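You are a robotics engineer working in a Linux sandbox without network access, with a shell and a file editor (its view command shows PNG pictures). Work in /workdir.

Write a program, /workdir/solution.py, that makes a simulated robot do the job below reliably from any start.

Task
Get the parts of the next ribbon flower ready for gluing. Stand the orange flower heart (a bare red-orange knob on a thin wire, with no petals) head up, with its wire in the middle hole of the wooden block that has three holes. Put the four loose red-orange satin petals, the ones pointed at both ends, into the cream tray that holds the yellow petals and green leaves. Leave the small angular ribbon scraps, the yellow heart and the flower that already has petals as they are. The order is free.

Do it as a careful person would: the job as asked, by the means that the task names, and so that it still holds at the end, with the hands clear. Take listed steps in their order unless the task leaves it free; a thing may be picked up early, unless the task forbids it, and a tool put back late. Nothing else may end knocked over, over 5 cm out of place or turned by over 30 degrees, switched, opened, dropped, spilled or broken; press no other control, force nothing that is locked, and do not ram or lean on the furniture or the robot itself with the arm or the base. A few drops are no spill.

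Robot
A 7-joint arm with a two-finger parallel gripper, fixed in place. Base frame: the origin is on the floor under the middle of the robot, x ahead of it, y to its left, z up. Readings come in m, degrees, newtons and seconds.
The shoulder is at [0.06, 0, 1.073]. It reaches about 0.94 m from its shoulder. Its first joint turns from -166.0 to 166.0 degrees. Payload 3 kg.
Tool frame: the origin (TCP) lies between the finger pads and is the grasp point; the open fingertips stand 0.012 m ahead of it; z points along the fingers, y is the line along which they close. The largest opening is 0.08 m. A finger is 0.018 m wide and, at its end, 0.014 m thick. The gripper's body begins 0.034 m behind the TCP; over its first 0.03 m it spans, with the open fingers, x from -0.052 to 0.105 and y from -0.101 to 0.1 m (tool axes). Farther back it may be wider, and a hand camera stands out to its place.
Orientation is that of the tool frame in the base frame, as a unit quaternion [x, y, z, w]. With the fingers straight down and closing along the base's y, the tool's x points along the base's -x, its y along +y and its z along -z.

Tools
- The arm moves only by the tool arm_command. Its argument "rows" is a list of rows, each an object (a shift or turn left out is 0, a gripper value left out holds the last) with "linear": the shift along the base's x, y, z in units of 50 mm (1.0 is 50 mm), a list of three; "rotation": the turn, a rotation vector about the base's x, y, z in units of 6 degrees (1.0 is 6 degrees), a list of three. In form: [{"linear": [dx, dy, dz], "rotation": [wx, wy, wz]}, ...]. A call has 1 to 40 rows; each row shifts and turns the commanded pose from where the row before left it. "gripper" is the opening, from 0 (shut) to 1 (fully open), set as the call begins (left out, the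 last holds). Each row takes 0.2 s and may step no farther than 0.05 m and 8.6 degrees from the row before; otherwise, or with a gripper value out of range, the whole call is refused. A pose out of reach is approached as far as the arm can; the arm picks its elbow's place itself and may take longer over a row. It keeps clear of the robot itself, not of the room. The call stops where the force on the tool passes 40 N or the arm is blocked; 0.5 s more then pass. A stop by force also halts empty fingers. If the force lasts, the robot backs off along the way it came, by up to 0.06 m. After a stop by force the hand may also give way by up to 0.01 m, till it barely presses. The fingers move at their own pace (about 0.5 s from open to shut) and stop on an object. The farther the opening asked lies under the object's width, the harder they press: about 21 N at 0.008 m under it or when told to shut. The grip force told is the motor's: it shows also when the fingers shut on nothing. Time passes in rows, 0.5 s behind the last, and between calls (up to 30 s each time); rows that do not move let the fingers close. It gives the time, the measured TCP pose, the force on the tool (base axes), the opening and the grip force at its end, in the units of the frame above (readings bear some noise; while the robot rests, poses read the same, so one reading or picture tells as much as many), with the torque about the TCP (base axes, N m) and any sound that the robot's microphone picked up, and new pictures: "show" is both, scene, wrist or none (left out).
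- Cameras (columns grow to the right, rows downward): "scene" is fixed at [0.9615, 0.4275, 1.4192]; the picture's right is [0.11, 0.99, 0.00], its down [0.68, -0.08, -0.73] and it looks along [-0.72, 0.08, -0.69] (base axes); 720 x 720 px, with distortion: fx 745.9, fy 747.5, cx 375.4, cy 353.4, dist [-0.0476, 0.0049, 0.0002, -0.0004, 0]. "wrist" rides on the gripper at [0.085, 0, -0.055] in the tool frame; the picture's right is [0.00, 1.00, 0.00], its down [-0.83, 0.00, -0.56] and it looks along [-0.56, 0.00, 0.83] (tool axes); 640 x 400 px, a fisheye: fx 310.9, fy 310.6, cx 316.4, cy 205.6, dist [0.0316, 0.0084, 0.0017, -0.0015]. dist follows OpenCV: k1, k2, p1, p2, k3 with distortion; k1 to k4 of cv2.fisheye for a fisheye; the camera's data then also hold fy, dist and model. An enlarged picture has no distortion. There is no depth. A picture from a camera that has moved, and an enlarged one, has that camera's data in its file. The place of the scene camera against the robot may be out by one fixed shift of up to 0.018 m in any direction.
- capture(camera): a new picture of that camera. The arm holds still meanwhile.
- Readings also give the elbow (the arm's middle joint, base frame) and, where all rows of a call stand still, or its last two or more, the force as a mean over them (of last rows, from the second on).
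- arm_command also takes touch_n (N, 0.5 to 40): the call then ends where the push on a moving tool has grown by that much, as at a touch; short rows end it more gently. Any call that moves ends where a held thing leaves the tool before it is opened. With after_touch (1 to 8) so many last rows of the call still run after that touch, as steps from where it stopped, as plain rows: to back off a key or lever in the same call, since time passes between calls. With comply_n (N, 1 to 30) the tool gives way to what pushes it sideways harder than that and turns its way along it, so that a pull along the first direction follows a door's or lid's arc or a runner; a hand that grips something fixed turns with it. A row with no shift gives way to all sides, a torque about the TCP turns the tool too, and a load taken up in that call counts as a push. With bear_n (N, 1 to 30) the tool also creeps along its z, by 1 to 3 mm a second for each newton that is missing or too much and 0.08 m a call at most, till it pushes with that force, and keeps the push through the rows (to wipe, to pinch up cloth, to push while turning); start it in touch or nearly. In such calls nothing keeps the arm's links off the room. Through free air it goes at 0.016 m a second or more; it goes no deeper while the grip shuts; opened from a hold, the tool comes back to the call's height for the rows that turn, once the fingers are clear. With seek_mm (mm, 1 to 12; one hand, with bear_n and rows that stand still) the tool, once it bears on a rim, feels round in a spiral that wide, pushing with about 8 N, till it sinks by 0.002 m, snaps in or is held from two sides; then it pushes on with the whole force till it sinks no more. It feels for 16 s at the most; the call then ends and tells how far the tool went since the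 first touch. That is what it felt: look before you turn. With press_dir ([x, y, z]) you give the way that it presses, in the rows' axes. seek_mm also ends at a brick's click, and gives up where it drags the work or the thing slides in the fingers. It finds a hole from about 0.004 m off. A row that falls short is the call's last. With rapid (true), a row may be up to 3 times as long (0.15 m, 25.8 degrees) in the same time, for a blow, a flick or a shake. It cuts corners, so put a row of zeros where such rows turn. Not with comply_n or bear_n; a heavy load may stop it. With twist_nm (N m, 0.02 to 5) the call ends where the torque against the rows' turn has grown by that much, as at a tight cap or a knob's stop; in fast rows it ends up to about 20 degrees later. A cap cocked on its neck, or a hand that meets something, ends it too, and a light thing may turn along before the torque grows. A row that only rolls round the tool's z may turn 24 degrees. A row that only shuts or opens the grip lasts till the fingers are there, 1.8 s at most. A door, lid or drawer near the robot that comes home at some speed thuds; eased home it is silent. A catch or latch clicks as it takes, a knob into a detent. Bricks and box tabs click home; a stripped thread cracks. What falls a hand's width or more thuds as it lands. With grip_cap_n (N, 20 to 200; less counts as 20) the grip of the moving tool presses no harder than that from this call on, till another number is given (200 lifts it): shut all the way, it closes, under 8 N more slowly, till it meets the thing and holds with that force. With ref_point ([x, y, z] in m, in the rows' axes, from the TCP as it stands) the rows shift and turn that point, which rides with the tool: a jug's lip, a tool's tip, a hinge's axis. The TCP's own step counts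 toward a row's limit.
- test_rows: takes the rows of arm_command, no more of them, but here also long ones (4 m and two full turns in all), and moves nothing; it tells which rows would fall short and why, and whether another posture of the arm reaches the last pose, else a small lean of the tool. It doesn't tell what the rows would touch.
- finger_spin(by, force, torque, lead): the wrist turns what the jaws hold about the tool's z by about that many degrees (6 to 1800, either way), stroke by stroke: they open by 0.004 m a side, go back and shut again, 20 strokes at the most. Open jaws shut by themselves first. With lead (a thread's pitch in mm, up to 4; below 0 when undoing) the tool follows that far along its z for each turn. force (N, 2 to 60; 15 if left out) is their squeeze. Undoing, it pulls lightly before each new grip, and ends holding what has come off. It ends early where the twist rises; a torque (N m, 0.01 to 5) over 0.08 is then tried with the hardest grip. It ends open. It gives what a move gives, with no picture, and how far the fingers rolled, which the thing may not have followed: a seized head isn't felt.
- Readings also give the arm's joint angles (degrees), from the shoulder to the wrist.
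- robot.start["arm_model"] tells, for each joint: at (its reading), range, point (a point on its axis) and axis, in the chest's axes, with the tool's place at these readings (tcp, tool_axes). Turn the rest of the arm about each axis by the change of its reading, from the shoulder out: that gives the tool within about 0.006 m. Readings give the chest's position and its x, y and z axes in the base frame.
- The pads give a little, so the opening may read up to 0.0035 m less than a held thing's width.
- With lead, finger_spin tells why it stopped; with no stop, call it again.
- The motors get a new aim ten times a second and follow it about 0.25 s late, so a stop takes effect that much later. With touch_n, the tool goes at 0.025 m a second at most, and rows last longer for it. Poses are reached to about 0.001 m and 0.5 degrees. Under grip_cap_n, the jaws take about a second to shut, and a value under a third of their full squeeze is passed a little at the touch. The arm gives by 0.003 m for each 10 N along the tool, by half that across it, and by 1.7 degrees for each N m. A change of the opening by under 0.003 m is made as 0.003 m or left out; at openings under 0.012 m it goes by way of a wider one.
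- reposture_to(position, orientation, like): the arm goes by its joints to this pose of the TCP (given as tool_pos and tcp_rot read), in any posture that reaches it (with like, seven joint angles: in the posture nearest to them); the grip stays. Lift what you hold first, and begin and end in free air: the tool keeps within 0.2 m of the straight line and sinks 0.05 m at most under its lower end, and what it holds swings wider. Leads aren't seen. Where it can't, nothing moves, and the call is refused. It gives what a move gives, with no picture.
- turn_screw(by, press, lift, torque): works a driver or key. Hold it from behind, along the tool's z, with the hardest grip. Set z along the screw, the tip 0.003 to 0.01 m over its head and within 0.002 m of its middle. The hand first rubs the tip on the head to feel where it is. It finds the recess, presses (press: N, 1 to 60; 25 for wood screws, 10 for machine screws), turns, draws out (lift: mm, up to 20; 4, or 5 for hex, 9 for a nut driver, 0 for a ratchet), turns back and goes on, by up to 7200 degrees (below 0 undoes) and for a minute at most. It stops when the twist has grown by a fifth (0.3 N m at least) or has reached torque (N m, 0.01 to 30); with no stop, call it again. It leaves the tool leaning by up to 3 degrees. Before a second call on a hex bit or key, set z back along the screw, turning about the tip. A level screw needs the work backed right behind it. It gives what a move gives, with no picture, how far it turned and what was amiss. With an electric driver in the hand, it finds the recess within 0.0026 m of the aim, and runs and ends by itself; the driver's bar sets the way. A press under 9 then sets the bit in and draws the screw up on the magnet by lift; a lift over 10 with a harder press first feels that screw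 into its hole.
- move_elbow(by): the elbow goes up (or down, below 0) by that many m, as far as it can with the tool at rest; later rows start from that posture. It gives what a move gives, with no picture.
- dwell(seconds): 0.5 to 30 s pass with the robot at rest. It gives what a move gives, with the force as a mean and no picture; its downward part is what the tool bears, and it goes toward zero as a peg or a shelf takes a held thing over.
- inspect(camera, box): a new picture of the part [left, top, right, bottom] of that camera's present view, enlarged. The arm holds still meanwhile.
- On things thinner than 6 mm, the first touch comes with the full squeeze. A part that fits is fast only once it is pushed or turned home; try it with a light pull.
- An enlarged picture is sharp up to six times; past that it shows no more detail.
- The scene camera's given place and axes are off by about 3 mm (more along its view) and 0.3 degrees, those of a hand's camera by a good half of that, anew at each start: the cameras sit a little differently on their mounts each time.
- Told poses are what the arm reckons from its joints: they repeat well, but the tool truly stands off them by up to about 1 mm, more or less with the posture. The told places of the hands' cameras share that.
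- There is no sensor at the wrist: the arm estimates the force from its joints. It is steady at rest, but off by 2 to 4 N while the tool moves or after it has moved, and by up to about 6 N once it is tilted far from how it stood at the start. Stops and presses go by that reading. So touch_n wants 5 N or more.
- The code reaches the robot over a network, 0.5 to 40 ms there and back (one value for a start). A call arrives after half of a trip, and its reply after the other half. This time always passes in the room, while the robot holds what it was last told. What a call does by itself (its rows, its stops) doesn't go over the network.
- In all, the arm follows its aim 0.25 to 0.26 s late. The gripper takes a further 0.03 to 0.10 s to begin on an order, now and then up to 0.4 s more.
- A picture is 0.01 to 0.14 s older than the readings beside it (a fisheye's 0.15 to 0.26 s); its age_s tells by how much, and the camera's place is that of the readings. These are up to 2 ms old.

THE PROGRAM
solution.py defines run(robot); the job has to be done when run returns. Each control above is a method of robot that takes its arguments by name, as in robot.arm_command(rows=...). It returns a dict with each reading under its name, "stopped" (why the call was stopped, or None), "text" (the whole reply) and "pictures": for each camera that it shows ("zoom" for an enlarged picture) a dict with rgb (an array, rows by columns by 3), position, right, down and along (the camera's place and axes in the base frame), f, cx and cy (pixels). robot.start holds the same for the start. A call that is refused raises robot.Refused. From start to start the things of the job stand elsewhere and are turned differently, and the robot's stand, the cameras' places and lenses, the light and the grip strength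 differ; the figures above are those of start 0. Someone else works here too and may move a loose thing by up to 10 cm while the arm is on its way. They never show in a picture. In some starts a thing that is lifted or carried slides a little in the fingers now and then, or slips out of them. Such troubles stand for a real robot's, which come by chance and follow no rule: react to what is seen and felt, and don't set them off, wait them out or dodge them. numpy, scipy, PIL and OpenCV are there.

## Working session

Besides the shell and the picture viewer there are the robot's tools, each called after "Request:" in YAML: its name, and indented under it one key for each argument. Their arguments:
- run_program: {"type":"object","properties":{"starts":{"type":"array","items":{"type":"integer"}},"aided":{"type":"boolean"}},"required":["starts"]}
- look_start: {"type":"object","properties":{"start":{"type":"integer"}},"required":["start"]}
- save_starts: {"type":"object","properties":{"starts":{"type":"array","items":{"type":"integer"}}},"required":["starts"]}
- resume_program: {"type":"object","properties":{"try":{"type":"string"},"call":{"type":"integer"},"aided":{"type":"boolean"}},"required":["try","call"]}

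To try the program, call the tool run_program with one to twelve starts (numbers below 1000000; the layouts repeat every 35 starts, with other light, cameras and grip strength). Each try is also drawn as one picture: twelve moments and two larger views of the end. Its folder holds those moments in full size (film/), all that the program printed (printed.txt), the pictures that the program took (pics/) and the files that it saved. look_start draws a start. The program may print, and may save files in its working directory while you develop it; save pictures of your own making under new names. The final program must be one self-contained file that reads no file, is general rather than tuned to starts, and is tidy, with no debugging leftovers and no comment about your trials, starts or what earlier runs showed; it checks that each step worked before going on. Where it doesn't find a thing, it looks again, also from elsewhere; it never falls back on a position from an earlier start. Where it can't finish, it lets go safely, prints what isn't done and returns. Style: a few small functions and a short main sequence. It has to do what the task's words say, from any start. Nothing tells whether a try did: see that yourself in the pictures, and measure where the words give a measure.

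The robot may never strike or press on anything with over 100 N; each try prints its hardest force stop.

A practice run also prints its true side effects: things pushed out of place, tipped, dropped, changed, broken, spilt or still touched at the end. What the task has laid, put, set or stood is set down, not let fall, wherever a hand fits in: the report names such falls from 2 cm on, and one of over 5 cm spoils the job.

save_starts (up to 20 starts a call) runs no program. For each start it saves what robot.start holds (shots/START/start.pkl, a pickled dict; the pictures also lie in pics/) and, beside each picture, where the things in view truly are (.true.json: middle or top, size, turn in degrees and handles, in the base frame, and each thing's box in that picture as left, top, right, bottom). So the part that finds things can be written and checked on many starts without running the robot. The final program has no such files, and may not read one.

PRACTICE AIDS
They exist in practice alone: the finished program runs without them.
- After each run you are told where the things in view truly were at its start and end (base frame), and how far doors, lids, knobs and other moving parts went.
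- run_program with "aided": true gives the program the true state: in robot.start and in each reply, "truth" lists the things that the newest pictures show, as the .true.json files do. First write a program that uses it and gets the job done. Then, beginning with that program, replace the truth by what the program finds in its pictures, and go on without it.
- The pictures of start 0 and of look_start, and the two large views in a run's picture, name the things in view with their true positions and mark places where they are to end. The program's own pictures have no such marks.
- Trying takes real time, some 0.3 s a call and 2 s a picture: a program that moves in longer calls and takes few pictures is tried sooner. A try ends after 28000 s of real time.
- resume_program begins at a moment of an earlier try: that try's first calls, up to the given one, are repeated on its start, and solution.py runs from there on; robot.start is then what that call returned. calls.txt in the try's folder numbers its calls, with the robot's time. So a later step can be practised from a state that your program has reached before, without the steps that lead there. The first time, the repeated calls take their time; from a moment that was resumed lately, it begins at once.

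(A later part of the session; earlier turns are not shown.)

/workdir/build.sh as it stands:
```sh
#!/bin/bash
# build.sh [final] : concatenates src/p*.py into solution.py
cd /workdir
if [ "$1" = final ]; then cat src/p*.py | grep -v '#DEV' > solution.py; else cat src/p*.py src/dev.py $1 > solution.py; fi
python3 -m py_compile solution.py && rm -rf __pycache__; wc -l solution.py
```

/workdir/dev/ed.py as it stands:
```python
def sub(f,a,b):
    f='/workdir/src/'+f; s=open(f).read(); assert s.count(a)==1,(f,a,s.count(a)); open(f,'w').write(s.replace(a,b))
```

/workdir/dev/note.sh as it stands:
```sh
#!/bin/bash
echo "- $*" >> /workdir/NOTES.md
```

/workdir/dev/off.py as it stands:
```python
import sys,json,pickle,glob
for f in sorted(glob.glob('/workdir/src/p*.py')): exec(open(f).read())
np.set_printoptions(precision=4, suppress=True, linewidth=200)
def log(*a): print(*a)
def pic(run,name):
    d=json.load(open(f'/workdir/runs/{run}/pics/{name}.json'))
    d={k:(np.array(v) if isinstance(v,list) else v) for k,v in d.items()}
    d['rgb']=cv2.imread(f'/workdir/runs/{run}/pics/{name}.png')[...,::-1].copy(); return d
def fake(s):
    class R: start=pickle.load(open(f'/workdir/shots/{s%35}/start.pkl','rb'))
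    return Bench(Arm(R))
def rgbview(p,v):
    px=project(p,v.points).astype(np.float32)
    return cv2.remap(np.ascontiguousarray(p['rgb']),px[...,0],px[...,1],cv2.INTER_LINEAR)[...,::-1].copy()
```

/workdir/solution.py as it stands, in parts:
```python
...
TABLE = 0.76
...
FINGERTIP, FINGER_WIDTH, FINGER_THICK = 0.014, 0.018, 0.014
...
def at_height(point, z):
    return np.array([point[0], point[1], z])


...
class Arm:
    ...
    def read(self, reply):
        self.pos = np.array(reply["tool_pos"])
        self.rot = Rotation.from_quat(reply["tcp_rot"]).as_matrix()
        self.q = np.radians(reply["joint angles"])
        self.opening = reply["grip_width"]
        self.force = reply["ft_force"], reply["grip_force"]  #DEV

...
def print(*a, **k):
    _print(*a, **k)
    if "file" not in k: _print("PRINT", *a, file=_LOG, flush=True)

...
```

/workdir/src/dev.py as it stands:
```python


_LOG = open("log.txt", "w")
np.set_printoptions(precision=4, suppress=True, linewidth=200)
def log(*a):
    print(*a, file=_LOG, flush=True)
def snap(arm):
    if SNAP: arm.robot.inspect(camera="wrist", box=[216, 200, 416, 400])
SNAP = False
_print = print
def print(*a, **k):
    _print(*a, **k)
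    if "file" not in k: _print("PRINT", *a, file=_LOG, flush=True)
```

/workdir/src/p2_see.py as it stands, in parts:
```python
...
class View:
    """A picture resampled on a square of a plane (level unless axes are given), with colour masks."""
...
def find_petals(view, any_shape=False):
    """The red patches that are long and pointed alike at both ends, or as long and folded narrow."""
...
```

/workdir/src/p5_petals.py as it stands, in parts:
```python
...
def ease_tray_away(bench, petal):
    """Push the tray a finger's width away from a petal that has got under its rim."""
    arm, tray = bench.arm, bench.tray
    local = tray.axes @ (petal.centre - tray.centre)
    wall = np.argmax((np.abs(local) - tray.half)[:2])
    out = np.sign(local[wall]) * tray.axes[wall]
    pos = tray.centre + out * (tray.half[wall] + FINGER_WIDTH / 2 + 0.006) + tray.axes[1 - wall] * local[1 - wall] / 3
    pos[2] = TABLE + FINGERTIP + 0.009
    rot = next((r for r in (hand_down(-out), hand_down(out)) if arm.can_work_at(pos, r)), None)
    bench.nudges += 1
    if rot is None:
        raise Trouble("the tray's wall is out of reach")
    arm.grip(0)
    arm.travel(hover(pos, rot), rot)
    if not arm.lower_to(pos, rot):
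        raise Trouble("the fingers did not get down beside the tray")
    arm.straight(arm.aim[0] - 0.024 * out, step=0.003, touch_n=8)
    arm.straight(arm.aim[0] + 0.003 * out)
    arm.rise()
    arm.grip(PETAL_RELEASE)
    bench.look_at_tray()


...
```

Request:
resume_program:
  try: "037_start167"
  call: 26

```text
start 167: the program ran to its end; ended at 536 s after 252 calls; force stops 0; side effects: none; picture: runs/040_start167/film.png
truly, at the start (base frame, m): flower heart middle [0.565, 0.488, 0.775], turned 55.0 degrees; centre flower stand hole top [0.254, 0.509, 0.772], turned 45.0 degrees; ribbon petal middle [0.549, 0.654, 0.761], its own corners [[0.56, 0.658, 0.76], [0.543, 0.663, 0.761], [0.538, 0.652, 0.761], [0.557, 0.646, 0.761]], 100% lying open; petal tray top [0.438, 0.573, 0.764], turned 35.0 degrees; ribbon petal middle [0.524, 0.722, 0.762], its own corners [[0.513, 0.718, 0.762], [0.52, 0.713, 0.762], [0.543, 0.712, 0.76], [0.513, 0.735, 0.76]], 100% lying open; ribbon petal middle [0.505, 0.662, 0.762], its own corners [[0.496, 0.67, 0.761], [0.503, 0.653, 0.762], [0.513, 0.659, 0.761], [0.507, 0.672, 0.761]], 100% lying open; ribbon petal middle [0.551, 0.688, 0.761], its own corners [[0.559, 0.694, 0.762], [0.545, 0.699, 0.761], [0.539, 0.684, 0.76], [0.552, 0.679, 0.76]], 100% lying open
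truly, at the end (base frame, m): flower heart middle [0.256, 0.516, 0.864], turned 148.0 degrees; centre flower stand hole top [0.254, 0.509, 0.772], turned 45.0 degrees; ribbon petal middle [0.437, 0.555, 0.767], its own corners [[0.449, 0.552, 0.766], [0.435, 0.564, 0.765], [0.427, 0.559, 0.766], [0.442, 0.545, 0.766]], 96% lying open; petal tray top [0.424, 0.559, 0.764], turned 37.0 degrees; ribbon petal middle [0.406, 0.535, 0.767], its own corners [[0.415, 0.541, 0.769], [0.414, 0.533, 0.769], [0.401, 0.514, 0.765], [0.404, 0.551, 0.77]], 100% lying open; ribbon petal middle [0.463, 0.57, 0.766], its own corners [[0.475, 0.572, 0.766], [0.458, 0.563, 0.767], [0.456, 0.569, 0.769], [0.47, 0.572, 0.768]], 76% lying open; ribbon petal middle [0.398, 0.578, 0.769], its own corners [[0.407, 0.578, 0.767], [0.396, 0.588, 0.765], [0.387, 0.581, 0.767], [0.397, 0.572, 0.765]], 87% lying open; ribbon petal middle [0.401, 0.555, 0.766], its own corners [[0.403, 0.568, 0.765], [0.389, 0.549, 0.765], [0.399, 0.541, 0.765], [0.412, 0.557, 0.765]], 100% lying open; petal tray middle [0.424, 0.559, 0.768], turned 37.0 degrees; ribbon petal middle [0.436, 0.585, 0.766], its own corners [[0.435, 0.574, 0.766], [0.45, 0.588, 0.765], [0.441, 0.598, 0.765], [0.423, 0.582, 0.765]], 100% lying open; ribbon leaf middle [0.454, 0.521, 0.766], its own corners [[0.469, 0.514, 0.765], [0.451, 0.538, 0.765], [0.439, 0.528, 0.765], [0.457, 0.505, 0.765]], 100% lying open; ribbon leaf middle [0.426, 0.499, 0.766], its own corners [[0.439, 0.49, 0.764], [0.425, 0.516, 0.765], [0.412, 0.508, 0.767], [0.427, 0.483, 0.765]], 100% lying open; ribbon petal middle [0.366, 0.584, 0.766], its own corners [[0.369, 0.574, 0.765], [0.377, 0.592, 0.765], [0.366, 0.597, 0.765], [0.355, 0.576, 0.764]], 100%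 lying open; ribbon leaf middle [0.481, 0.542, 0.766], its own corners [[0.497, 0.536, 0.765], [0.476, 0.558, 0.765], [0.466, 0.547, 0.765], [0.487, 0.526, 0.765]], 100% lying open; ribbon petal middle [0.416, 0.614, 0.766], its own corners [[0.423, 0.623, 0.766], [0.402, 0.618, 0.765], [0.405, 0.605, 0.765], [0.429, 0.61, 0.764]], 100% lying open; flower stand middle [0.254, 0.509, 0.785], turned 45.0 degrees
truly, parts that move: lamp head turns from 0 (shut) to 55 (open) degrees: 0 at the start, 0 to 0 on the way, 0 at the end; glue gun switch turns from -12 (shut) to 12 (open) degrees: 12 at the start, 12 to 12 on the way, 12 at the end
Looking again: the scene camera does not show the holes
```

```bash
cd /workdir && grep -v "^travel" runs/040_start167/log.txt | cut -c1-170 | sed -n '/in tray 3/,/in tray 4/p'; python3 - <<'E'
exec(open('/workdir/dev/ed.py').read())
sub('p5_petals.py','arm.aim[0] - 0.024 * out','arm.aim[0] - 0.022 * out')
sub('p5_petals.py','''    pos = tray.centre + out * (tray.half[wall] + FINGER_WIDTH / 2 + 0.006) + tray.axes[1 - wall] * local[1 - wall] / 3
    pos[2] = TABLE + FINGERTIP + 0.009
''','''    rim = tray.centre + out * tray.half[wall] + tray.axes[1 - wall] * local[1 - wall] / 3
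    pos = at_height(rim + out * (FINGER_WIDTH / 2 + 0.006), TABLE + FINGERTIP + 0.009)
''')
E
./build.sh final; grep -n "DEV\|snap(\|log(" solution.py | grep -v np.log; awk 'length>120' solution.py; python3 -m pyflakes solution.py 2>&1 | head; cp solution.py /tmp/final_041.py; dev/note.sh "run 040 resume 167: rest_elsewhere + views_round + ease_tray_away all worked (tray moved 20 mm). FINAL v3 = /tmp/final_041.py"
```

```text
in tray 3
survey tray [0.4374 0.5715 0.768 ] heart Heart(head=array([0.6223, 0.4323, 0.77  ]), wire=array([-0.7084,  0.7058,  0.    ])) leads []
tray (array([0.4242, 0.5592, 0.768 ]), array([ 0.6157, -0.788 ,  0.    ]))
slide [0.4651 0.6509 0.762 ] by [0.01  0.005 0.   ] lean 0 least 0.0134 cost 0.011
down [-0.6058 -0.3105 -1.7   ] width 0.0073 0.014
hold 0.0052 ([-1.0, -1.0, -0.1], 0.0)
held 0.16
spot [0.3768 0.5678 0.782 ] cost 0.01
tray unmoved 2874 0.3395963813500348
tray (array([0.4247, 0.5584, 0.768 ]), array([ 0.6018, -0.7986,  0.    ]))
spot [0.4607 0.5705 0.782 ] cost 0.10
tray unmoved 3504 1.0
held 0.13
tray (array([0.4236, 0.5598, 0.768 ]), array([ 0.6018, -0.7986,  0.    ]))
areas [299, 241, 154, 280]
in tray 4
1390 solution.py
python3.13: No module named pyflakes
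```

```bash
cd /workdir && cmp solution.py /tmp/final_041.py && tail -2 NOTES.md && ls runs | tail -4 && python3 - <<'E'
import ast,builtins
t=ast.parse(open('/workdir/solution.py').read())
bound=set(dir(builtins))
for n in ast.walk(t):
    if isinstance(n,(ast.FunctionDef,ast.ClassDef)): bound.add(n.name)
    elif isinstance(n,ast.arg): bound.add(n.arg)
    elif isinstance(n,ast.Name) and isinstance(n.ctx,ast.Store): bound.add(n.id)
    elif isinstance(n,ast.alias): bound.add((n.asname or n.name).split('.')[0])
    elif isinstance(n,ast.ExceptHandler) and n.name: bound.add(n.name)
used={n.id for n in ast.walk(t) if isinstance(n,ast.Name) and isinstance(n.ctx,ast.Load)}
attrs={n.attr for n in ast.walk(t) if isinstance(n,ast.Attribute)}
print('undefined',used-bound)
print('unused defs',[n.name for n in ast.walk(t) if isinstance(n,ast.FunctionDef) and n.name not in used|attrs and n.name not in('run','__init__')])
E
```

```text
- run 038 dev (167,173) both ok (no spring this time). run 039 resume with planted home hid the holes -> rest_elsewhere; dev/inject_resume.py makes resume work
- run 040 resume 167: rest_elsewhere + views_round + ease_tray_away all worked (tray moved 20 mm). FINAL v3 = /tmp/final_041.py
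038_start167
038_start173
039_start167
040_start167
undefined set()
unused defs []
```

Request:
run_program:
  starts: [175,176,177,178,179,180]

```text
start 175: the program ran to its end; ended at 295 s after 159 calls; force stops 0; side effects: none; picture: runs/041_start175/film.png
truly, at the start (base frame, m): flower heart middle [0.56, 0.479, 0.775], turned 77.0 degrees; centre flower stand hole top [0.219, 0.474, 0.772], turned 45.0 degrees; ribbon petal middle [0.513, 0.619, 0.761], its own corners [[0.525, 0.623, 0.76], [0.508, 0.627, 0.761], [0.503, 0.616, 0.761], [0.522, 0.611, 0.761]], 100% lying open; petal tray top [0.411, 0.513, 0.764], turned 56.0 degrees; ribbon petal middle [0.489, 0.686, 0.762], its own corners [[0.478, 0.682, 0.762], [0.485, 0.678, 0.762], [0.508, 0.677, 0.76], [0.478, 0.699, 0.76]], 100% lying open; ribbon petal middle [0.47, 0.626, 0.762], its own corners [[0.461, 0.634, 0.761], [0.468, 0.617, 0.762], [0.478, 0.623, 0.761], [0.472, 0.637, 0.761]], 100% lying open; ribbon petal middle [0.516, 0.653, 0.761], its own corners [[0.524, 0.658, 0.762], [0.51, 0.664, 0.761], [0.504, 0.649, 0.76], [0.517, 0.643, 0.76]], 100% lying open; ribbon petal middle [0.392, 0.5, 0.766], its own corners [[0.389, 0.514, 0.765], [0.382, 0.491, 0.765], [0.394, 0.486, 0.765], [0.401, 0.506, 0.765]], 100% lying open; flower stand middle [0.219, 0.474, 0.785], turned 45.0 degrees; ribbon petal middle [0.348, 0.517, 0.766], its own corners [[0.354, 0.507, 0.765], [0.356, 0.528, 0.765], [0.344, 0.529, 0.765], [0.34, 0.505, 0.764]], 100% lying open; ribbon leaf middle [0.432, 0.456, 0.766], its own corners [[0.448, 0.452, 0.764], [0.426, 0.471, 0.765], [0.417, 0.46, 0.767], [0.439, 0.441, 0.765]], 100% lying open; petal tray middle [0.411, 0.513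, 0.768], turned 56.0 degrees; ribbon leaf middle [0.451, 0.485, 0.766], its own corners [[0.468, 0.483, 0.765], [0.443, 0.5, 0.765], [0.435, 0.487, 0.765], [0.459, 0.471, 0.765]], 100% lying open; ribbon petal middle [0.416, 0.543, 0.766], its own corners [[0.419, 0.532, 0.766], [0.427, 0.551, 0.766], [0.415, 0.557, 0.764], [0.405, 0.535, 0.764]], 100% lying open; ribbon petal middle [0.385, 0.561, 0.766], its own corners [[0.389, 0.572, 0.766], [0.371, 0.561, 0.765], [0.378, 0.55, 0.765], [0.399, 0.561, 0.764]], 100% lying open; ribbon leaf middle [0.471, 0.514, 0.766], its own corners [[0.487, 0.514, 0.765], [0.461, 0.528, 0.765], [0.455, 0.515, 0.765], [0.481, 0.501, 0.765]], 100% lying open
truly, at the end (base frame, m): flower heart middle [0.223, 0.477, 0.864], turned 72.0 degrees; centre flower stand hole top [0.219, 0.474, 0.772], turned 45.0 degrees; ribbon petal middle [0.378, 0.53, 0.767], its own corners [[0.388, 0.524, 0.766], [0.378, 0.539, 0.765], [0.368, 0.535, 0.766], [0.38, 0.519, 0.766]], 95% lying open; petal tray top [0.411, 0.513, 0.764], turned 56.0 degrees; ribbon petal middle [0.368, 0.5, 0.768], its own corners [[0.367, 0.49, 0.765], [0.373, 0.495, 0.764], [0.382, 0.516, 0.767], [0.353, 0.493, 0.769]], 97% lying open; ribbon petal middle [0.425, 0.513, 0.767], its own corners [[0.419, 0.523, 0.766], [0.435, 0.512, 0.766], [0.429, 0.506, 0.77], [0.417, 0.515, 0.771]], 85% lying open; ribbon petal middle [0.414, 0.491, 0.767], its own corners [[0.405, 0.487, 0.768], [0.411, 0.501, 0.769], [0.423, 0.497, 0.769], [0.418, 0.484, 0.771]], 90% lying open; ribbon petal middle [0.392, 0.5, 0.766], its own corners [[0.389, 0.514, 0.765], [0.382, 0.491, 0.765], [0.394, 0.486, 0.765], [0.401, 0.506, 0.765]], 100% lying open; ribbon leaf middle [0.432,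 0.456, 0.766], its own corners [[0.447, 0.451, 0.764], [0.426, 0.471, 0.765], [0.416, 0.46, 0.767], [0.438, 0.441, 0.765]], 100% lying open; ribbon petal middle [0.348, 0.516, 0.766], its own corners [[0.354, 0.507, 0.765], [0.356, 0.528, 0.765], [0.344, 0.529, 0.765], [0.34, 0.505, 0.764]], 100% lying open; flower stand middle [0.219, 0.474, 0.785], turned 45.0 degrees; petal tray middle [0.411, 0.513, 0.768], turned 56.0 degrees; ribbon leaf middle [0.451, 0.485, 0.766], its own corners [[0.468, 0.483, 0.765], [0.443, 0.5, 0.765], [0.435, 0.487, 0.765], [0.459, 0.471, 0.765]], 100% lying open; ribbon petal middle [0.416, 0.543, 0.766], its own corners [[0.419, 0.532, 0.766], [0.427, 0.551, 0.765], [0.415, 0.557, 0.765], [0.405, 0.535, 0.765]], 100% lying open; ribbon petal middle [0.385, 0.561, 0.766], its own corners [[0.389, 0.572, 0.766], [0.371, 0.561, 0.765], [0.378, 0.549, 0.765], [0.399, 0.561, 0.764]], 100% lying open; ribbon leaf middle [0.471, 0.514, 0.766], its own corners [[0.487, 0.513, 0.765], [0.461, 0.527, 0.765], [0.455, 0.515, 0.765], [0.481, 0.501, 0.765]], 100% lying open

start 176: the program ran to its end; ended at 363 s after 184 calls; force stops 0; side effects: none; picture: runs/041_start176/film.png
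truly, at the start (base frame, m): flower heart middle [0.572, 0.509, 0.775], turned 78.0 degrees; centre flower stand hole top [0.254, 0.509, 0.772], turned 45.0 degrees; ribbon petal middle [0.549, 0.654, 0.761], its own corners [[0.56, 0.658, 0.76], [0.543, 0.663, 0.761], [0.538, 0.652, 0.761], [0.557, 0.646, 0.761]], 100% lying open; petal tray top [0.422, 0.54, 0.764], turned 57.0 degrees; ribbon petal middle [0.524, 0.722, 0.762], its own corners [[0.513, 0.718, 0.762], [0.52, 0.713, 0.762], [0.543, 0.712, 0.76], [0.513, 0.735, 0.76]], 100% lying open; ribbon petal middle [0.505, 0.662, 0.762], its own corners [[0.496, 0.67, 0.761], [0.503, 0.653, 0.762], [0.513, 0.659, 0.761], [0.507, 0.672, 0.761]], 100% lying open; ribbon petal middle [0.551, 0.688, 0.761], its own corners [[0.559, 0.694, 0.762], [0.545, 0.699, 0.761], [0.539, 0.684, 0.76], [0.552, 0.679, 0.76]], 100% lying open; flower stand middle [0.254, 0.509, 0.785], turned 45.0 degrees; ribbon petal middle [0.359, 0.542, 0.766], its own corners [[0.365, 0.533, 0.765], [0.367, 0.554, 0.765], [0.355, 0.555, 0.765], [0.352, 0.531, 0.764]], 100% lying open; ribbon petal middle [0.403, 0.527, 0.766], its own corners [[0.401, 0.54, 0.765], [0.393, 0.517, 0.765], [0.405, 0.513, 0.765], [0.412, 0.532, 0.765]], 100% lying open; ribbon leaf middle [0.444, 0.483, 0.766], its own corners [[0.46, 0.479, 0.764], [0.438, 0.499, 0.765], [0.429, 0.487, 0.767], [0.451, 0.468, 0.765]], 100% lying open; petal tray middle [0.422, 0.54, 0.768], turned 57.0 degrees; ribbon petal middle [0.396, 0.588, 0.766], its own corners [[0.399, 0.598, 0.766], [0.382, 0.587, 0.765], [0.389, 0.576, 0.765], [0.41, 0.588, 0.764]], 100% lying open; ribbon leaf middle [0.463, 0.513, 0.766], its own corners [[0.479, 0.511, 0.765], [0.455, 0.528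, 0.765], [0.446, 0.515, 0.765], [0.471, 0.499, 0.765]], 100% lying open; ribbon petal middle [0.426, 0.57, 0.766], its own corners [[0.43, 0.56, 0.766], [0.438, 0.579, 0.765], [0.426, 0.584, 0.765], [0.416, 0.562, 0.765]], 100% lying open; ribbon leaf middle [0.482, 0.542, 0.766], its own corners [[0.498, 0.542, 0.765], [0.472, 0.555, 0.765], [0.466, 0.542, 0.765], [0.492, 0.53, 0.765]], 100% lying open
truly, at the end (base frame, m): flower heart middle [0.254, 0.511, 0.864], turned 12.0 degrees; centre flower stand hole top [0.254, 0.509, 0.772], turned 45.0 degrees; ribbon petal middle [0.385, 0.55, 0.767], its own corners [[0.397, 0.55, 0.766], [0.382, 0.559, 0.765], [0.375, 0.552, 0.766], [0.392, 0.541, 0.766]], 96% lying open; petal tray top [0.422, 0.54, 0.764], turned 57.0 degrees; ribbon petal middle [0.377, 0.526, 0.768], its own corners [[0.377, 0.516, 0.765], [0.383, 0.522, 0.765], [0.39, 0.543, 0.767], [0.362, 0.519, 0.768]], 100% lying open; ribbon petal middle [0.438, 0.543, 0.767], its own corners [[0.427, 0.546, 0.765], [0.443, 0.535, 0.765], [0.446, 0.543, 0.766], [0.434, 0.551, 0.765]], 92% lying open; ribbon petal middle [0.424, 0.514, 0.769], its own corners [[0.426, 0.506, 0.765], [0.433, 0.519, 0.767], [0.424, 0.526, 0.768], [0.418, 0.513, 0.764]], 83% lying open; ribbon petal middle [0.403, 0.527, 0.766], its own corners [[0.401, 0.54, 0.765], [0.394, 0.517, 0.765], [0.405, 0.513, 0.765], [0.412, 0.533, 0.765]], 100% lying open; petal tray middle [0.422, 0.54, 0.768], turned 57.0 degrees; ribbon petal middle [0.426, 0.571, 0.766], its own corners [[0.43, 0.56, 0.766], [0.437, 0.579, 0.766], [0.426, 0.584, 0.764], [0.415, 0.562, 0.764]], 100% lying open; ribbon leaf middle [0.463, 0.513, 0.766], its own corners [[0.479, 0.511, 0.765], [0.455, 0.528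, 0.765], [0.446, 0.515, 0.765], [0.471, 0.499, 0.765]], 100% lying open; ribbon leaf middle [0.444, 0.483, 0.766], its own corners [[0.46, 0.479, 0.764], [0.438, 0.499, 0.765], [0.429, 0.487, 0.767], [0.451, 0.469, 0.765]], 100% lying open; ribbon petal middle [0.359, 0.542, 0.766], its own corners [[0.365, 0.533, 0.765], [0.367, 0.554, 0.765], [0.355, 0.555, 0.765], [0.352, 0.531, 0.764]], 100% lying open; ribbon petal middle [0.396, 0.588, 0.766], its own corners [[0.399, 0.598, 0.766], [0.382, 0.587, 0.765], [0.389, 0.576, 0.765], [0.41, 0.588, 0.764]], 100% lying open; ribbon leaf middle [0.482, 0.542, 0.766], its own corners [[0.498, 0.542, 0.765], [0.472, 0.556, 0.765], [0.466, 0.543, 0.765], [0.492, 0.53, 0.765]], 100% lying open; flower stand middle [0.254, 0.509, 0.785], turned 45.0 degrees

start 177: the program ran to its end; ended at 287 s after 158 calls; force stops 0; side effects: none; picture: runs/041_start177/film.png
truly, at the start (base frame, m): flower heart middle [0.613, 0.456, 0.775], turned 69.0 degrees; centre flower stand hole top [0.219, 0.474, 0.772], turned 45.0 degrees; ribbon petal middle [0.513, 0.619, 0.761], its own corners [[0.525, 0.623, 0.76], [0.508, 0.627, 0.761], [0.502, 0.616, 0.761], [0.522, 0.611, 0.761]], 100% lying open; petal tray top [0.47, 0.51, 0.764], turned 48.0 degrees; ribbon petal middle [0.489, 0.686, 0.762], its own corners [[0.478, 0.682, 0.762], [0.484, 0.678, 0.762], [0.508, 0.677, 0.76], [0.478, 0.699, 0.76]], 100% lying open; ribbon petal middle [0.47, 0.627, 0.762], its own corners [[0.46, 0.635, 0.761], [0.468, 0.617, 0.762], [0.478, 0.623, 0.761], [0.472, 0.637, 0.761]], 100% lying open; ribbon petal middle [0.515, 0.653, 0.761], its own corners [[0.524, 0.658, 0.762], [0.51, 0.664, 0.761], [0.504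, 0.649, 0.76], [0.517, 0.643, 0.76]], 100% lying open; flower stand middle [0.219, 0.474, 0.785], turned 45.0 degrees; ribbon petal middle [0.408, 0.523, 0.766], its own corners [[0.413, 0.513, 0.765], [0.418, 0.533, 0.765], [0.406, 0.536, 0.765], [0.399, 0.513, 0.764]], 100% lying open; ribbon petal middle [0.449, 0.501, 0.766], its own corners [[0.449, 0.514, 0.765], [0.438, 0.493, 0.765], [0.449, 0.487, 0.765], [0.459, 0.505, 0.765]], 100% lying open
truly, at the end (base frame, m): flower heart middle [0.218, 0.478, 0.864], turned 114.0 degrees; centre flower stand hole top [0.219, 0.474, 0.772], turned 45.0 degrees; ribbon petal middle [0.437, 0.534, 0.767], its own corners [[0.44, 0.546, 0.766], [0.428, 0.533, 0.765], [0.433, 0.524, 0.766], [0.448, 0.538, 0.766]], 92% lying open; petal tray top [0.47, 0.51, 0.764], turned 48.0 degrees; ribbon petal middle [0.496, 0.463, 0.768], its own corners [[0.506, 0.463, 0.765], [0.5, 0.469, 0.765], [0.479, 0.477, 0.767], [0.502, 0.447, 0.769]], 100% lying open; ribbon petal middle [0.461, 0.482, 0.767], its own corners [[0.46, 0.494, 0.765], [0.455, 0.476, 0.765], [0.464, 0.475, 0.766], [0.468, 0.489, 0.765]], 95% lying open; ribbon petal middle [0.49, 0.507, 0.769], its own corners [[0.499, 0.505, 0.767], [0.49, 0.517, 0.765], [0.48, 0.513, 0.768], [0.488, 0.502, 0.764]], 85% lying open; ribbon petal middle [0.449, 0.501, 0.766], its own corners [[0.449, 0.514, 0.765], [0.439, 0.493, 0.765], [0.45, 0.487, 0.765], [0.46, 0.505, 0.765]], 100% lying open; petal tray middle [0.47, 0.51, 0.768], turned 48.0 degrees; ribbon petal middle [0.48, 0.54, 0.766], its own corners [[0.481, 0.529, 0.766], [0.492, 0.546, 0.765], [0.481, 0.554, 0.765], [0.468, 0.533, 0.765]], 100% lying open; ribbon leaf middle [0.507, 0.478, 0.766], its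 own corners [[0.523, 0.474, 0.765], [0.5, 0.493, 0.765], [0.49, 0.481, 0.765], [0.513, 0.462, 0.765]], 100% lying open; ribbon leaf middle [0.484, 0.451, 0.766], its own corners [[0.498, 0.445, 0.764], [0.479, 0.467, 0.765], [0.469, 0.458, 0.767], [0.488, 0.436, 0.765]], 100% lying open; ribbon petal middle [0.408, 0.522, 0.766], its own corners [[0.413, 0.513, 0.765], [0.418, 0.533, 0.765], [0.406, 0.536, 0.765], [0.399, 0.512, 0.764]], 100% lying open; ribbon petal middle [0.452, 0.561, 0.766], its own corners [[0.457, 0.572, 0.766], [0.438, 0.563, 0.765], [0.443, 0.551, 0.765], [0.465, 0.56, 0.764]], 100% lying open; ribbon leaf middle [0.53, 0.504, 0.766], its own corners [[0.546, 0.501, 0.765], [0.522, 0.518, 0.765], [0.514, 0.506, 0.765], [0.538, 0.489, 0.765]], 100% lying open; ribbon roll middle [0.613, 0.621, 0.772], turned -45.0 degrees

start 178: the program ran to its end; ended at 229 s after 138 calls; force stops 0; side effects: none; picture: runs/041_start178/film.png
truly, at the start (base frame, m): flower heart middle [0.627, 0.157, 0.775], turned -5.0 degrees; centre flower stand hole top [0.254, 0.368, 0.772], turned 45.0 degrees; ribbon petal middle [0.549, 0.513, 0.761], its own corners [[0.56, 0.517, 0.76], [0.543, 0.521, 0.761], [0.538, 0.51, 0.761], [0.557, 0.505, 0.761]], 100% lying open; petal tray top [0.638, 0.309, 0.764], turned -26.0 degrees; ribbon petal middle [0.524, 0.58, 0.762], its own corners [[0.513, 0.576, 0.762], [0.52, 0.572, 0.762], [0.543, 0.571, 0.76], [0.513, 0.593, 0.76]], 100% lying open; ribbon petal middle [0.505, 0.521, 0.762], its own corners [[0.496, 0.528, 0.761], [0.503, 0.511, 0.762], [0.513, 0.517, 0.761], [0.507, 0.531, 0.761]], 100% lying open; ribbon petal middle [0.551, 0.547, 0.761], its own corners [[0.56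, 0.552, 0.762], [0.546, 0.558, 0.761], [0.539, 0.543, 0.76], [0.552, 0.537, 0.76]], 100% lying open; sponge middle [0.725, 0.117, 0.776]; ribbon offcut middle [0.689, 0.197, 0.761], its own corners [[0.671, 0.192, 0.762], [0.688, 0.183, 0.762], [0.702, 0.204, 0.761], [0.695, 0.208, 0.761]], 100% lying open; ribbon leaf middle [0.585, 0.28, 0.766], its own corners [[0.583, 0.264, 0.764], [0.6, 0.288, 0.765], [0.587, 0.296, 0.767], [0.571, 0.271, 0.765]], 100% lying open; ribbon leaf middle [0.617, 0.265, 0.766], its own corners [[0.617, 0.249, 0.765], [0.631, 0.275, 0.765], [0.617, 0.282, 0.765], [0.604, 0.255, 0.765]], 100% lying open; ribbon leaf middle [0.649, 0.25, 0.766], its own corners [[0.65, 0.234, 0.765], [0.66, 0.262, 0.765], [0.647, 0.266, 0.765], [0.637, 0.238, 0.765]], 100% lying open; petal tray middle [0.638, 0.309, 0.768], turned -26.0 degrees; ribbon petal middle [0.623, 0.327, 0.766], its own corners [[0.636, 0.331, 0.765], [0.613, 0.335, 0.765], [0.61, 0.322, 0.765], [0.63, 0.318, 0.765]], 100% lying open; ribbon petal middle [0.669, 0.309, 0.766], its own corners [[0.659, 0.304, 0.766], [0.679, 0.299, 0.765], [0.683, 0.311, 0.765], [0.66, 0.318, 0.765]], 100% lying open; hot glue stick middle [0.815, 0.186, 0.767], turned 45.0 degrees
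truly, at the end (base frame, m): flower heart middle [0.25, 0.369, 0.864], turned -165.0 degrees; centre flower stand hole top [0.254, 0.368, 0.772], turned 45.0 degrees; ribbon petal middle [0.667, 0.283, 0.768], its own corners [[0.656, 0.281, 0.766], [0.674, 0.278, 0.766], [0.677, 0.285, 0.766], [0.657, 0.289, 0.767]], 86% lying open; petal tray top [0.638, 0.309, 0.764], turned -26.0 degrees; ribbon petal middle [0.646, 0.296, 0.769], its own corners [[0.65, 0.288, 0.765], [0.652, 0.296, 0.765], [0.647, 0.317, 0.768], [0.639, 0.281, 0.768]], 90% lying open; ribbon petal middle [0.655, 0.348, 0.767], its own corners [[0.643, 0.351, 0.765], [0.658, 0.34, 0.765], [0.663, 0.348, 0.765], [0.651, 0.357, 0.765]], 96% lying open; ribbon petal middle [0.619, 0.298, 0.768], its own corners [[0.628, 0.3, 0.766], [0.615, 0.307, 0.765], [0.607, 0.297, 0.767], [0.619, 0.29, 0.764]], 96% lying open; ribbon petal middle [0.623, 0.327, 0.766], its own corners [[0.636, 0.331, 0.765], [0.613, 0.335, 0.765], [0.61, 0.322, 0.765], [0.63, 0.318, 0.765]], 100% lying open; petal tray middle [0.638, 0.309, 0.768], turned -26.0 degrees; ribbon leaf middle [0.617, 0.265, 0.766], its own corners [[0.617, 0.249, 0.765], [0.631, 0.275, 0.765], [0.617, 0.282, 0.765], [0.604, 0.255, 0.765]], 100% lying open; ribbon petal middle [0.669, 0.309, 0.766], its own corners [[0.659, 0.304, 0.766], [0.679, 0.299, 0.765], [0.683, 0.311, 0.765], [0.66, 0.318, 0.765]], 100% lying open; ribbon leaf middle [0.585, 0.28, 0.766], its own corners [[0.583, 0.264, 0.764], [0.599, 0.288, 0.765], [0.587, 0.296, 0.767], [0.571, 0.271, 0.765]], 100% lying open; ribbon leaf middle [0.649, 0.25, 0.766], its own corners [[0.65, 0.234, 0.765], [0.66, 0.262, 0.765], [0.647, 0.266, 0.765], [0.637, 0.238, 0.765]], 100% lying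 open; ribbon petal middle [0.682, 0.341, 0.766], its own corners [[0.694, 0.34, 0.766], [0.68, 0.355, 0.765], [0.67, 0.347, 0.765], [0.685, 0.328, 0.764]], 100% lying open; ribbon petal middle [0.633, 0.372, 0.766], its own corners [[0.625, 0.365, 0.765], [0.646, 0.366, 0.765], [0.645, 0.378, 0.765], [0.621, 0.378, 0.764]], 100% lying open; ribbon offcut middle [0.689, 0.197, 0.761], its own corners [[0.671, 0.192, 0.762], [0.688, 0.183, 0.762], [0.702, 0.204, 0.761], [0.695, 0.208, 0.761]], 100% lying open
truly, parts that move: lamp head turns from 0 (shut) to 55 (open) degrees: 0 at the start, 0 to 0 on the way, 0 at the end

start 179: the program ran to its end; ended at 212 s after 139 calls; force stops 0; side effects: none; picture: runs/041_start179/film.png
truly, at the start (base frame, m): flower heart middle [0.426, 0.367, 0.775], turned -100.0 degrees; centre flower stand hole top [0.219, 0.403, 0.772], turned 45.0 degrees; ribbon petal middle [0.513, 0.548, 0.761], its own corners [[0.525, 0.552, 0.76], [0.508, 0.556, 0.761], [0.503, 0.546, 0.761], [0.522, 0.54, 0.761]], 100% lying open; petal tray top [0.577, 0.342, 0.764], turned -121.0 degrees; ribbon petal middle [0.489, 0.615, 0.762], its own corners [[0.478, 0.611, 0.762], [0.485, 0.607, 0.762], [0.508, 0.606, 0.76], [0.478, 0.628, 0.76]], 100% lying open; ribbon petal middle [0.47, 0.556, 0.762], its own corners [[0.461, 0.564, 0.761], [0.468, 0.546, 0.762], [0.478, 0.552, 0.761], [0.472, 0.566, 0.761]], 100% lying open; ribbon petal middle [0.516, 0.582, 0.761], its own corners [[0.524, 0.588, 0.762], [0.51, 0.593, 0.761], [0.504, 0.578, 0.76], [0.517, 0.573, 0.76]], 100% lying open; sponge middle [0.689, 0.152, 0.776]; ribbon petal middle [0.574, 0.311, 0.766], its own corners [[0.57, 0.322,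 0.766], [0.563, 0.303, 0.765], [0.575, 0.298, 0.765], [0.584, 0.32, 0.765]], 100% lying open; ribbon leaf middle [0.517, 0.337, 0.766], its own corners [[0.501, 0.337, 0.765], [0.528, 0.324, 0.765], [0.533, 0.338, 0.765], [0.506, 0.349, 0.765]], 100% lying open; ribbon petal middle [0.605, 0.296, 0.766], its own corners [[0.602, 0.285, 0.766], [0.619, 0.297, 0.765], [0.612, 0.307, 0.765], [0.591, 0.294, 0.764]], 100% lying open; ribbon offcut middle [0.654, 0.232, 0.761], its own corners [[0.636, 0.228, 0.762], [0.653, 0.218, 0.762], [0.667, 0.239, 0.761], [0.66, 0.243, 0.761]], 100% lying open; petal tray middle [0.577, 0.342, 0.768], turned -121.0 degrees; ribbon leaf middle [0.535, 0.367, 0.766], its own corners [[0.518, 0.368, 0.765], [0.544, 0.353, 0.765], [0.552, 0.366, 0.765], [0.526, 0.381, 0.765]], 100% lying open; ribbon petal middle [0.596, 0.356, 0.766], its own corners [[0.598, 0.342, 0.765], [0.605, 0.366, 0.765], [0.593, 0.37, 0.765], [0.586, 0.35, 0.765]], 100% lying open; ribbon petal middle [0.64, 0.342, 0.766], its own corners [[0.633, 0.351, 0.765], [0.633, 0.33, 0.765], [0.645, 0.33, 0.765], [0.647, 0.354, 0.764]], 100% lying open
truly, at the end (base frame, m): flower heart middle [0.222, 0.404, 0.864], turned -157.0 degrees; centre flower stand hole top [0.219, 0.403, 0.772], turned 45.0 degrees; ribbon petal middle [0.614, 0.361, 0.767], its own corners [[0.612, 0.372, 0.766], [0.607, 0.355, 0.765], [0.615, 0.35, 0.766], [0.621, 0.37, 0.766]], 96% lying open; petal tray top [0.577, 0.342, 0.764], turned -121.0 degrees; ribbon petal middle [0.563, 0.336, 0.768], its own corners [[0.555, 0.332, 0.765], [0.562, 0.329, 0.765], [0.584, 0.332, 0.767], [0.549, 0.345, 0.768]], 100% lying open; ribbon petal middle [0.615, 0.326, 0.767], its own corners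 [[0.622, 0.335, 0.765], [0.607, 0.325, 0.765], [0.613, 0.318, 0.765], [0.625, 0.326, 0.765]], 95% lying open; ribbon petal middle [0.572, 0.367, 0.769], its own corners [[0.572, 0.376, 0.767], [0.563, 0.364, 0.765], [0.57, 0.355, 0.767], [0.579, 0.367, 0.765]], 85% lying open; ribbon petal middle [0.574, 0.311, 0.766], its own corners [[0.57, 0.322, 0.766], [0.563, 0.303, 0.765], [0.575, 0.298, 0.765], [0.584, 0.32, 0.765]], 100% lying open; petal tray middle [0.577, 0.342, 0.768], turned -121.0 degrees; ribbon petal middle [0.596, 0.356, 0.766], its own corners [[0.598, 0.343, 0.765], [0.605, 0.366, 0.765], [0.593, 0.37, 0.765], [0.586, 0.35, 0.765]], 100% lying open; ribbon leaf middle [0.535, 0.367, 0.766], its own corners [[0.519, 0.369, 0.765], [0.544, 0.353, 0.765], [0.552, 0.366, 0.765], [0.526, 0.381, 0.765]], 100% lying open; ribbon leaf middle [0.517, 0.337, 0.766], its own corners [[0.501, 0.337, 0.765], [0.528, 0.324, 0.765], [0.533, 0.338, 0.765], [0.507, 0.349, 0.765]], 100% lying open; ribbon petal middle [0.605, 0.296, 0.766], its own corners [[0.602, 0.285, 0.766], [0.619, 0.297, 0.765], [0.612, 0.307, 0.765], [0.591, 0.294, 0.764]], 100% lying open; ribbon leaf middle [0.552, 0.398, 0.766], its own corners [[0.537, 0.401, 0.764], [0.56, 0.383, 0.765], [0.568, 0.394, 0.767], [0.545, 0.412, 0.765]], 100% lying open; ribbon petal middle [0.64, 0.342, 0.766], its own corners [[0.633, 0.351, 0.765], [0.633, 0.33, 0.765], [0.645, 0.33, 0.765], [0.647, 0.354, 0.764]], 100% lying open; ribbon offcut middle [0.654, 0.232, 0.761], its own corners [[0.636, 0.228, 0.762], [0.653, 0.218, 0.762], [0.667, 0.239, 0.761], [0.66, 0.243, 0.761]], 100% lying open
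truly, parts that move: lamp head turns from 0 (shut) to 55 (open) degrees: 0 at the start, 0 to 0 on the way, 0 at the end

start 180: the program ran to its end; ended at 264 s after 157 calls; force stops 0; side effects: none; picture: runs/041_start180/film.png
truly, at the start (base frame, m): flower heart middle [0.613, 0.228, 0.775], turned -7.0 degrees; centre flower stand hole top [0.254, 0.439, 0.772], turned 45.0 degrees; ribbon petal middle [0.549, 0.584, 0.761], its own corners [[0.56, 0.588, 0.76], [0.543, 0.592, 0.761], [0.538, 0.581, 0.761], [0.557, 0.575, 0.761]], 100% lying open; petal tray top [0.63, 0.38, 0.764], turned -28.0 degrees; ribbon petal middle [0.524, 0.651, 0.762], its own corners [[0.513, 0.647, 0.762], [0.52, 0.642, 0.762], [0.543, 0.642, 0.76], [0.513, 0.664, 0.76]], 100% lying open; ribbon petal middle [0.505, 0.591, 0.762], its own corners [[0.496, 0.599, 0.761], [0.503, 0.582, 0.762], [0.513, 0.588, 0.761], [0.507, 0.601, 0.761]], 100% lying open; ribbon petal middle [0.551, 0.618, 0.761], its own corners [[0.56, 0.623, 0.762], [0.545, 0.628, 0.761], [0.539, 0.614, 0.76], [0.552, 0.608, 0.76]], 100% lying open; flower stand middle [0.254, 0.439, 0.785], turned 45.0 degrees; flower heart middle [0.225, 0.717, 0.766], turned 45.0 degrees; lamp head middle [0.441, 0.777, 1.133], turned to 0.0 degrees (shut 0.0, open 55.0); ribbon leaf middle [0.576, 0.353, 0.766], its own corners [[0.573, 0.337, 0.764], [0.591, 0.361, 0.765], [0.579, 0.369, 0.767], [0.562, 0.345, 0.765]], 100% lying open
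truly, at the end (base frame, m): flower heart middle [0.259, 0.441, 0.864], turned 59.0 degrees; centre flower stand hole top [0.254, 0.439, 0.772], turned 45.0 degrees; ribbon petal middle [0.646, 0.42, 0.767], its own corners [[0.658, 0.42, 0.766], [0.643, 0.429, 0.765], [0.635, 0.422, 0.766], [0.652, 0.41, 0.766]], 96% lying open; petal tray top [0.63, 0.38, 0.764], turned -28.0 degrees; ribbon petal middle [0.635, 0.368, 0.768], its own corners [[0.64, 0.361, 0.765], [0.641, 0.369, 0.765], [0.634, 0.39, 0.768], [0.628, 0.353, 0.768]], 92% lying open; ribbon petal middle [0.596, 0.383, 0.767], its own corners [[0.586, 0.376, 0.765], [0.605, 0.38, 0.765], [0.602, 0.389, 0.765], [0.587, 0.386, 0.765]], 100% lying open; ribbon petal middle [0.655, 0.362, 0.769], its own corners [[0.646, 0.359, 0.767], [0.659, 0.353, 0.765], [0.666, 0.362, 0.766], [0.654, 0.369, 0.765]], 91% lying open; flower stand middle [0.254, 0.439, 0.785], turned 45.0 degrees; flower heart middle [0.225, 0.717, 0.766], turned 45.0 degrees; lamp head middle [0.441, 0.777, 1.133], turned to 0.0 degrees (shut 0.0, open 55.0); ribbon leaf middle [0.575, 0.353, 0.766], its own corners [[0.572, 0.337, 0.764], [0.59, 0.361, 0.765], [0.578, 0.369, 0.767], [0.561, 0.345, 0.765]], 100% lying open
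truly, parts that move: lamp head turns from 0 (shut) to 55 (open) degrees: 0 at the start, 0 to 0 on the way, 0 at the end
Looking again: the petal is no longer where it was
```

```bash
cd /workdir && dev/note.sh "run 041 FINAL v3 (175-180): 6/6, no stops; 180 one 'petal no longer where it was' retry"; cat > /tmp/r.py <<'E'
exec(open('/workdir/dev/off.py').read())
import os
run='041_start180'
for f in sorted(glob.glob(f'/workdir/runs/{run}/pics/*_wrist.json')):
    n=os.path.basename(f)[:-5]; p=pic(run,n)
    v=View(p,np.array([0.52,0.61,TABLE+.002]),0.11,0.0004)
    if p['position'][2]<0.95 and v.seen.mean()>0.4:
        print(n,p['position'].round(3),[(q.centre[:2].round(3).tolist(),int(np.degrees(np.arctan(q.axis[1]/q.axis[0])))) for q in find_petals(v,True)])
E
python3 /tmp/r.py | head -24
```

```text
023_wrist [0.46  0.589 0.922] [([0.503, 0.592], -64), ([0.546, 0.584], -13), ([0.547, 0.618], -13), ([0.521, 0.65], -30)]
027_wrist [0.448 0.696 0.867] [([0.537, 0.587], -37), ([0.501, 0.596], -65), ([0.544, 0.622], -10), ([0.519, 0.653], -32)]
036_wrist [0.446 0.696 0.869] [([0.544, 0.587], -15), ([0.502, 0.595], -65), ([0.564, 0.621], -17)]
039_wrist [0.612 0.282 0.875] [([0.507, 0.583], -63), ([0.551, 0.575], -15), ([0.552, 0.609], -16)]
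051_wrist [0.612 0.436 0.922] [([0.507, 0.588], -65), ([0.55, 0.58], -13), ([0.551, 0.614], -13)]
055_wrist [0.468 0.602 0.868] [([0.503, 0.592], -65), ([0.546, 0.584], -13), ([0.546, 0.617], -13)]
064_wrist [0.463 0.605 0.868] [([0.601, 0.57], -14), ([0.503, 0.592], -65), ([0.544, 0.611], -15)]
083_wrist [0.482 0.547 0.923] [([0.504, 0.591], -64), ([0.546, 0.61], -14)]
086_wrist [0.539 0.516 0.868] [([0.505, 0.59], -65), ([0.547, 0.609], -14)]
092_wrist [0.539 0.513 0.868] [([0.547, 0.609], -14), ([0.481, 0.642], -63)]
095_wrist [0.681 0.386 0.875] [([0.551, 0.604], -7)]
109_wrist [0.611 0.439 0.921] [([0.549, 0.607], -13)]
113_wrist [0.468 0.63  0.867] [([0.544, 0.612], -15)]
119_wrist [0.476 0.587 0.921] [([0.546, 0.611], -14)]
122_wrist [0.465 0.635 0.867] [([0.544, 0.612], -15)]
129_wrist [0.462 0.634 0.869] [([0.605, 0.595], -15)]
133_wrist [0.733 0.318 0.874] []
```

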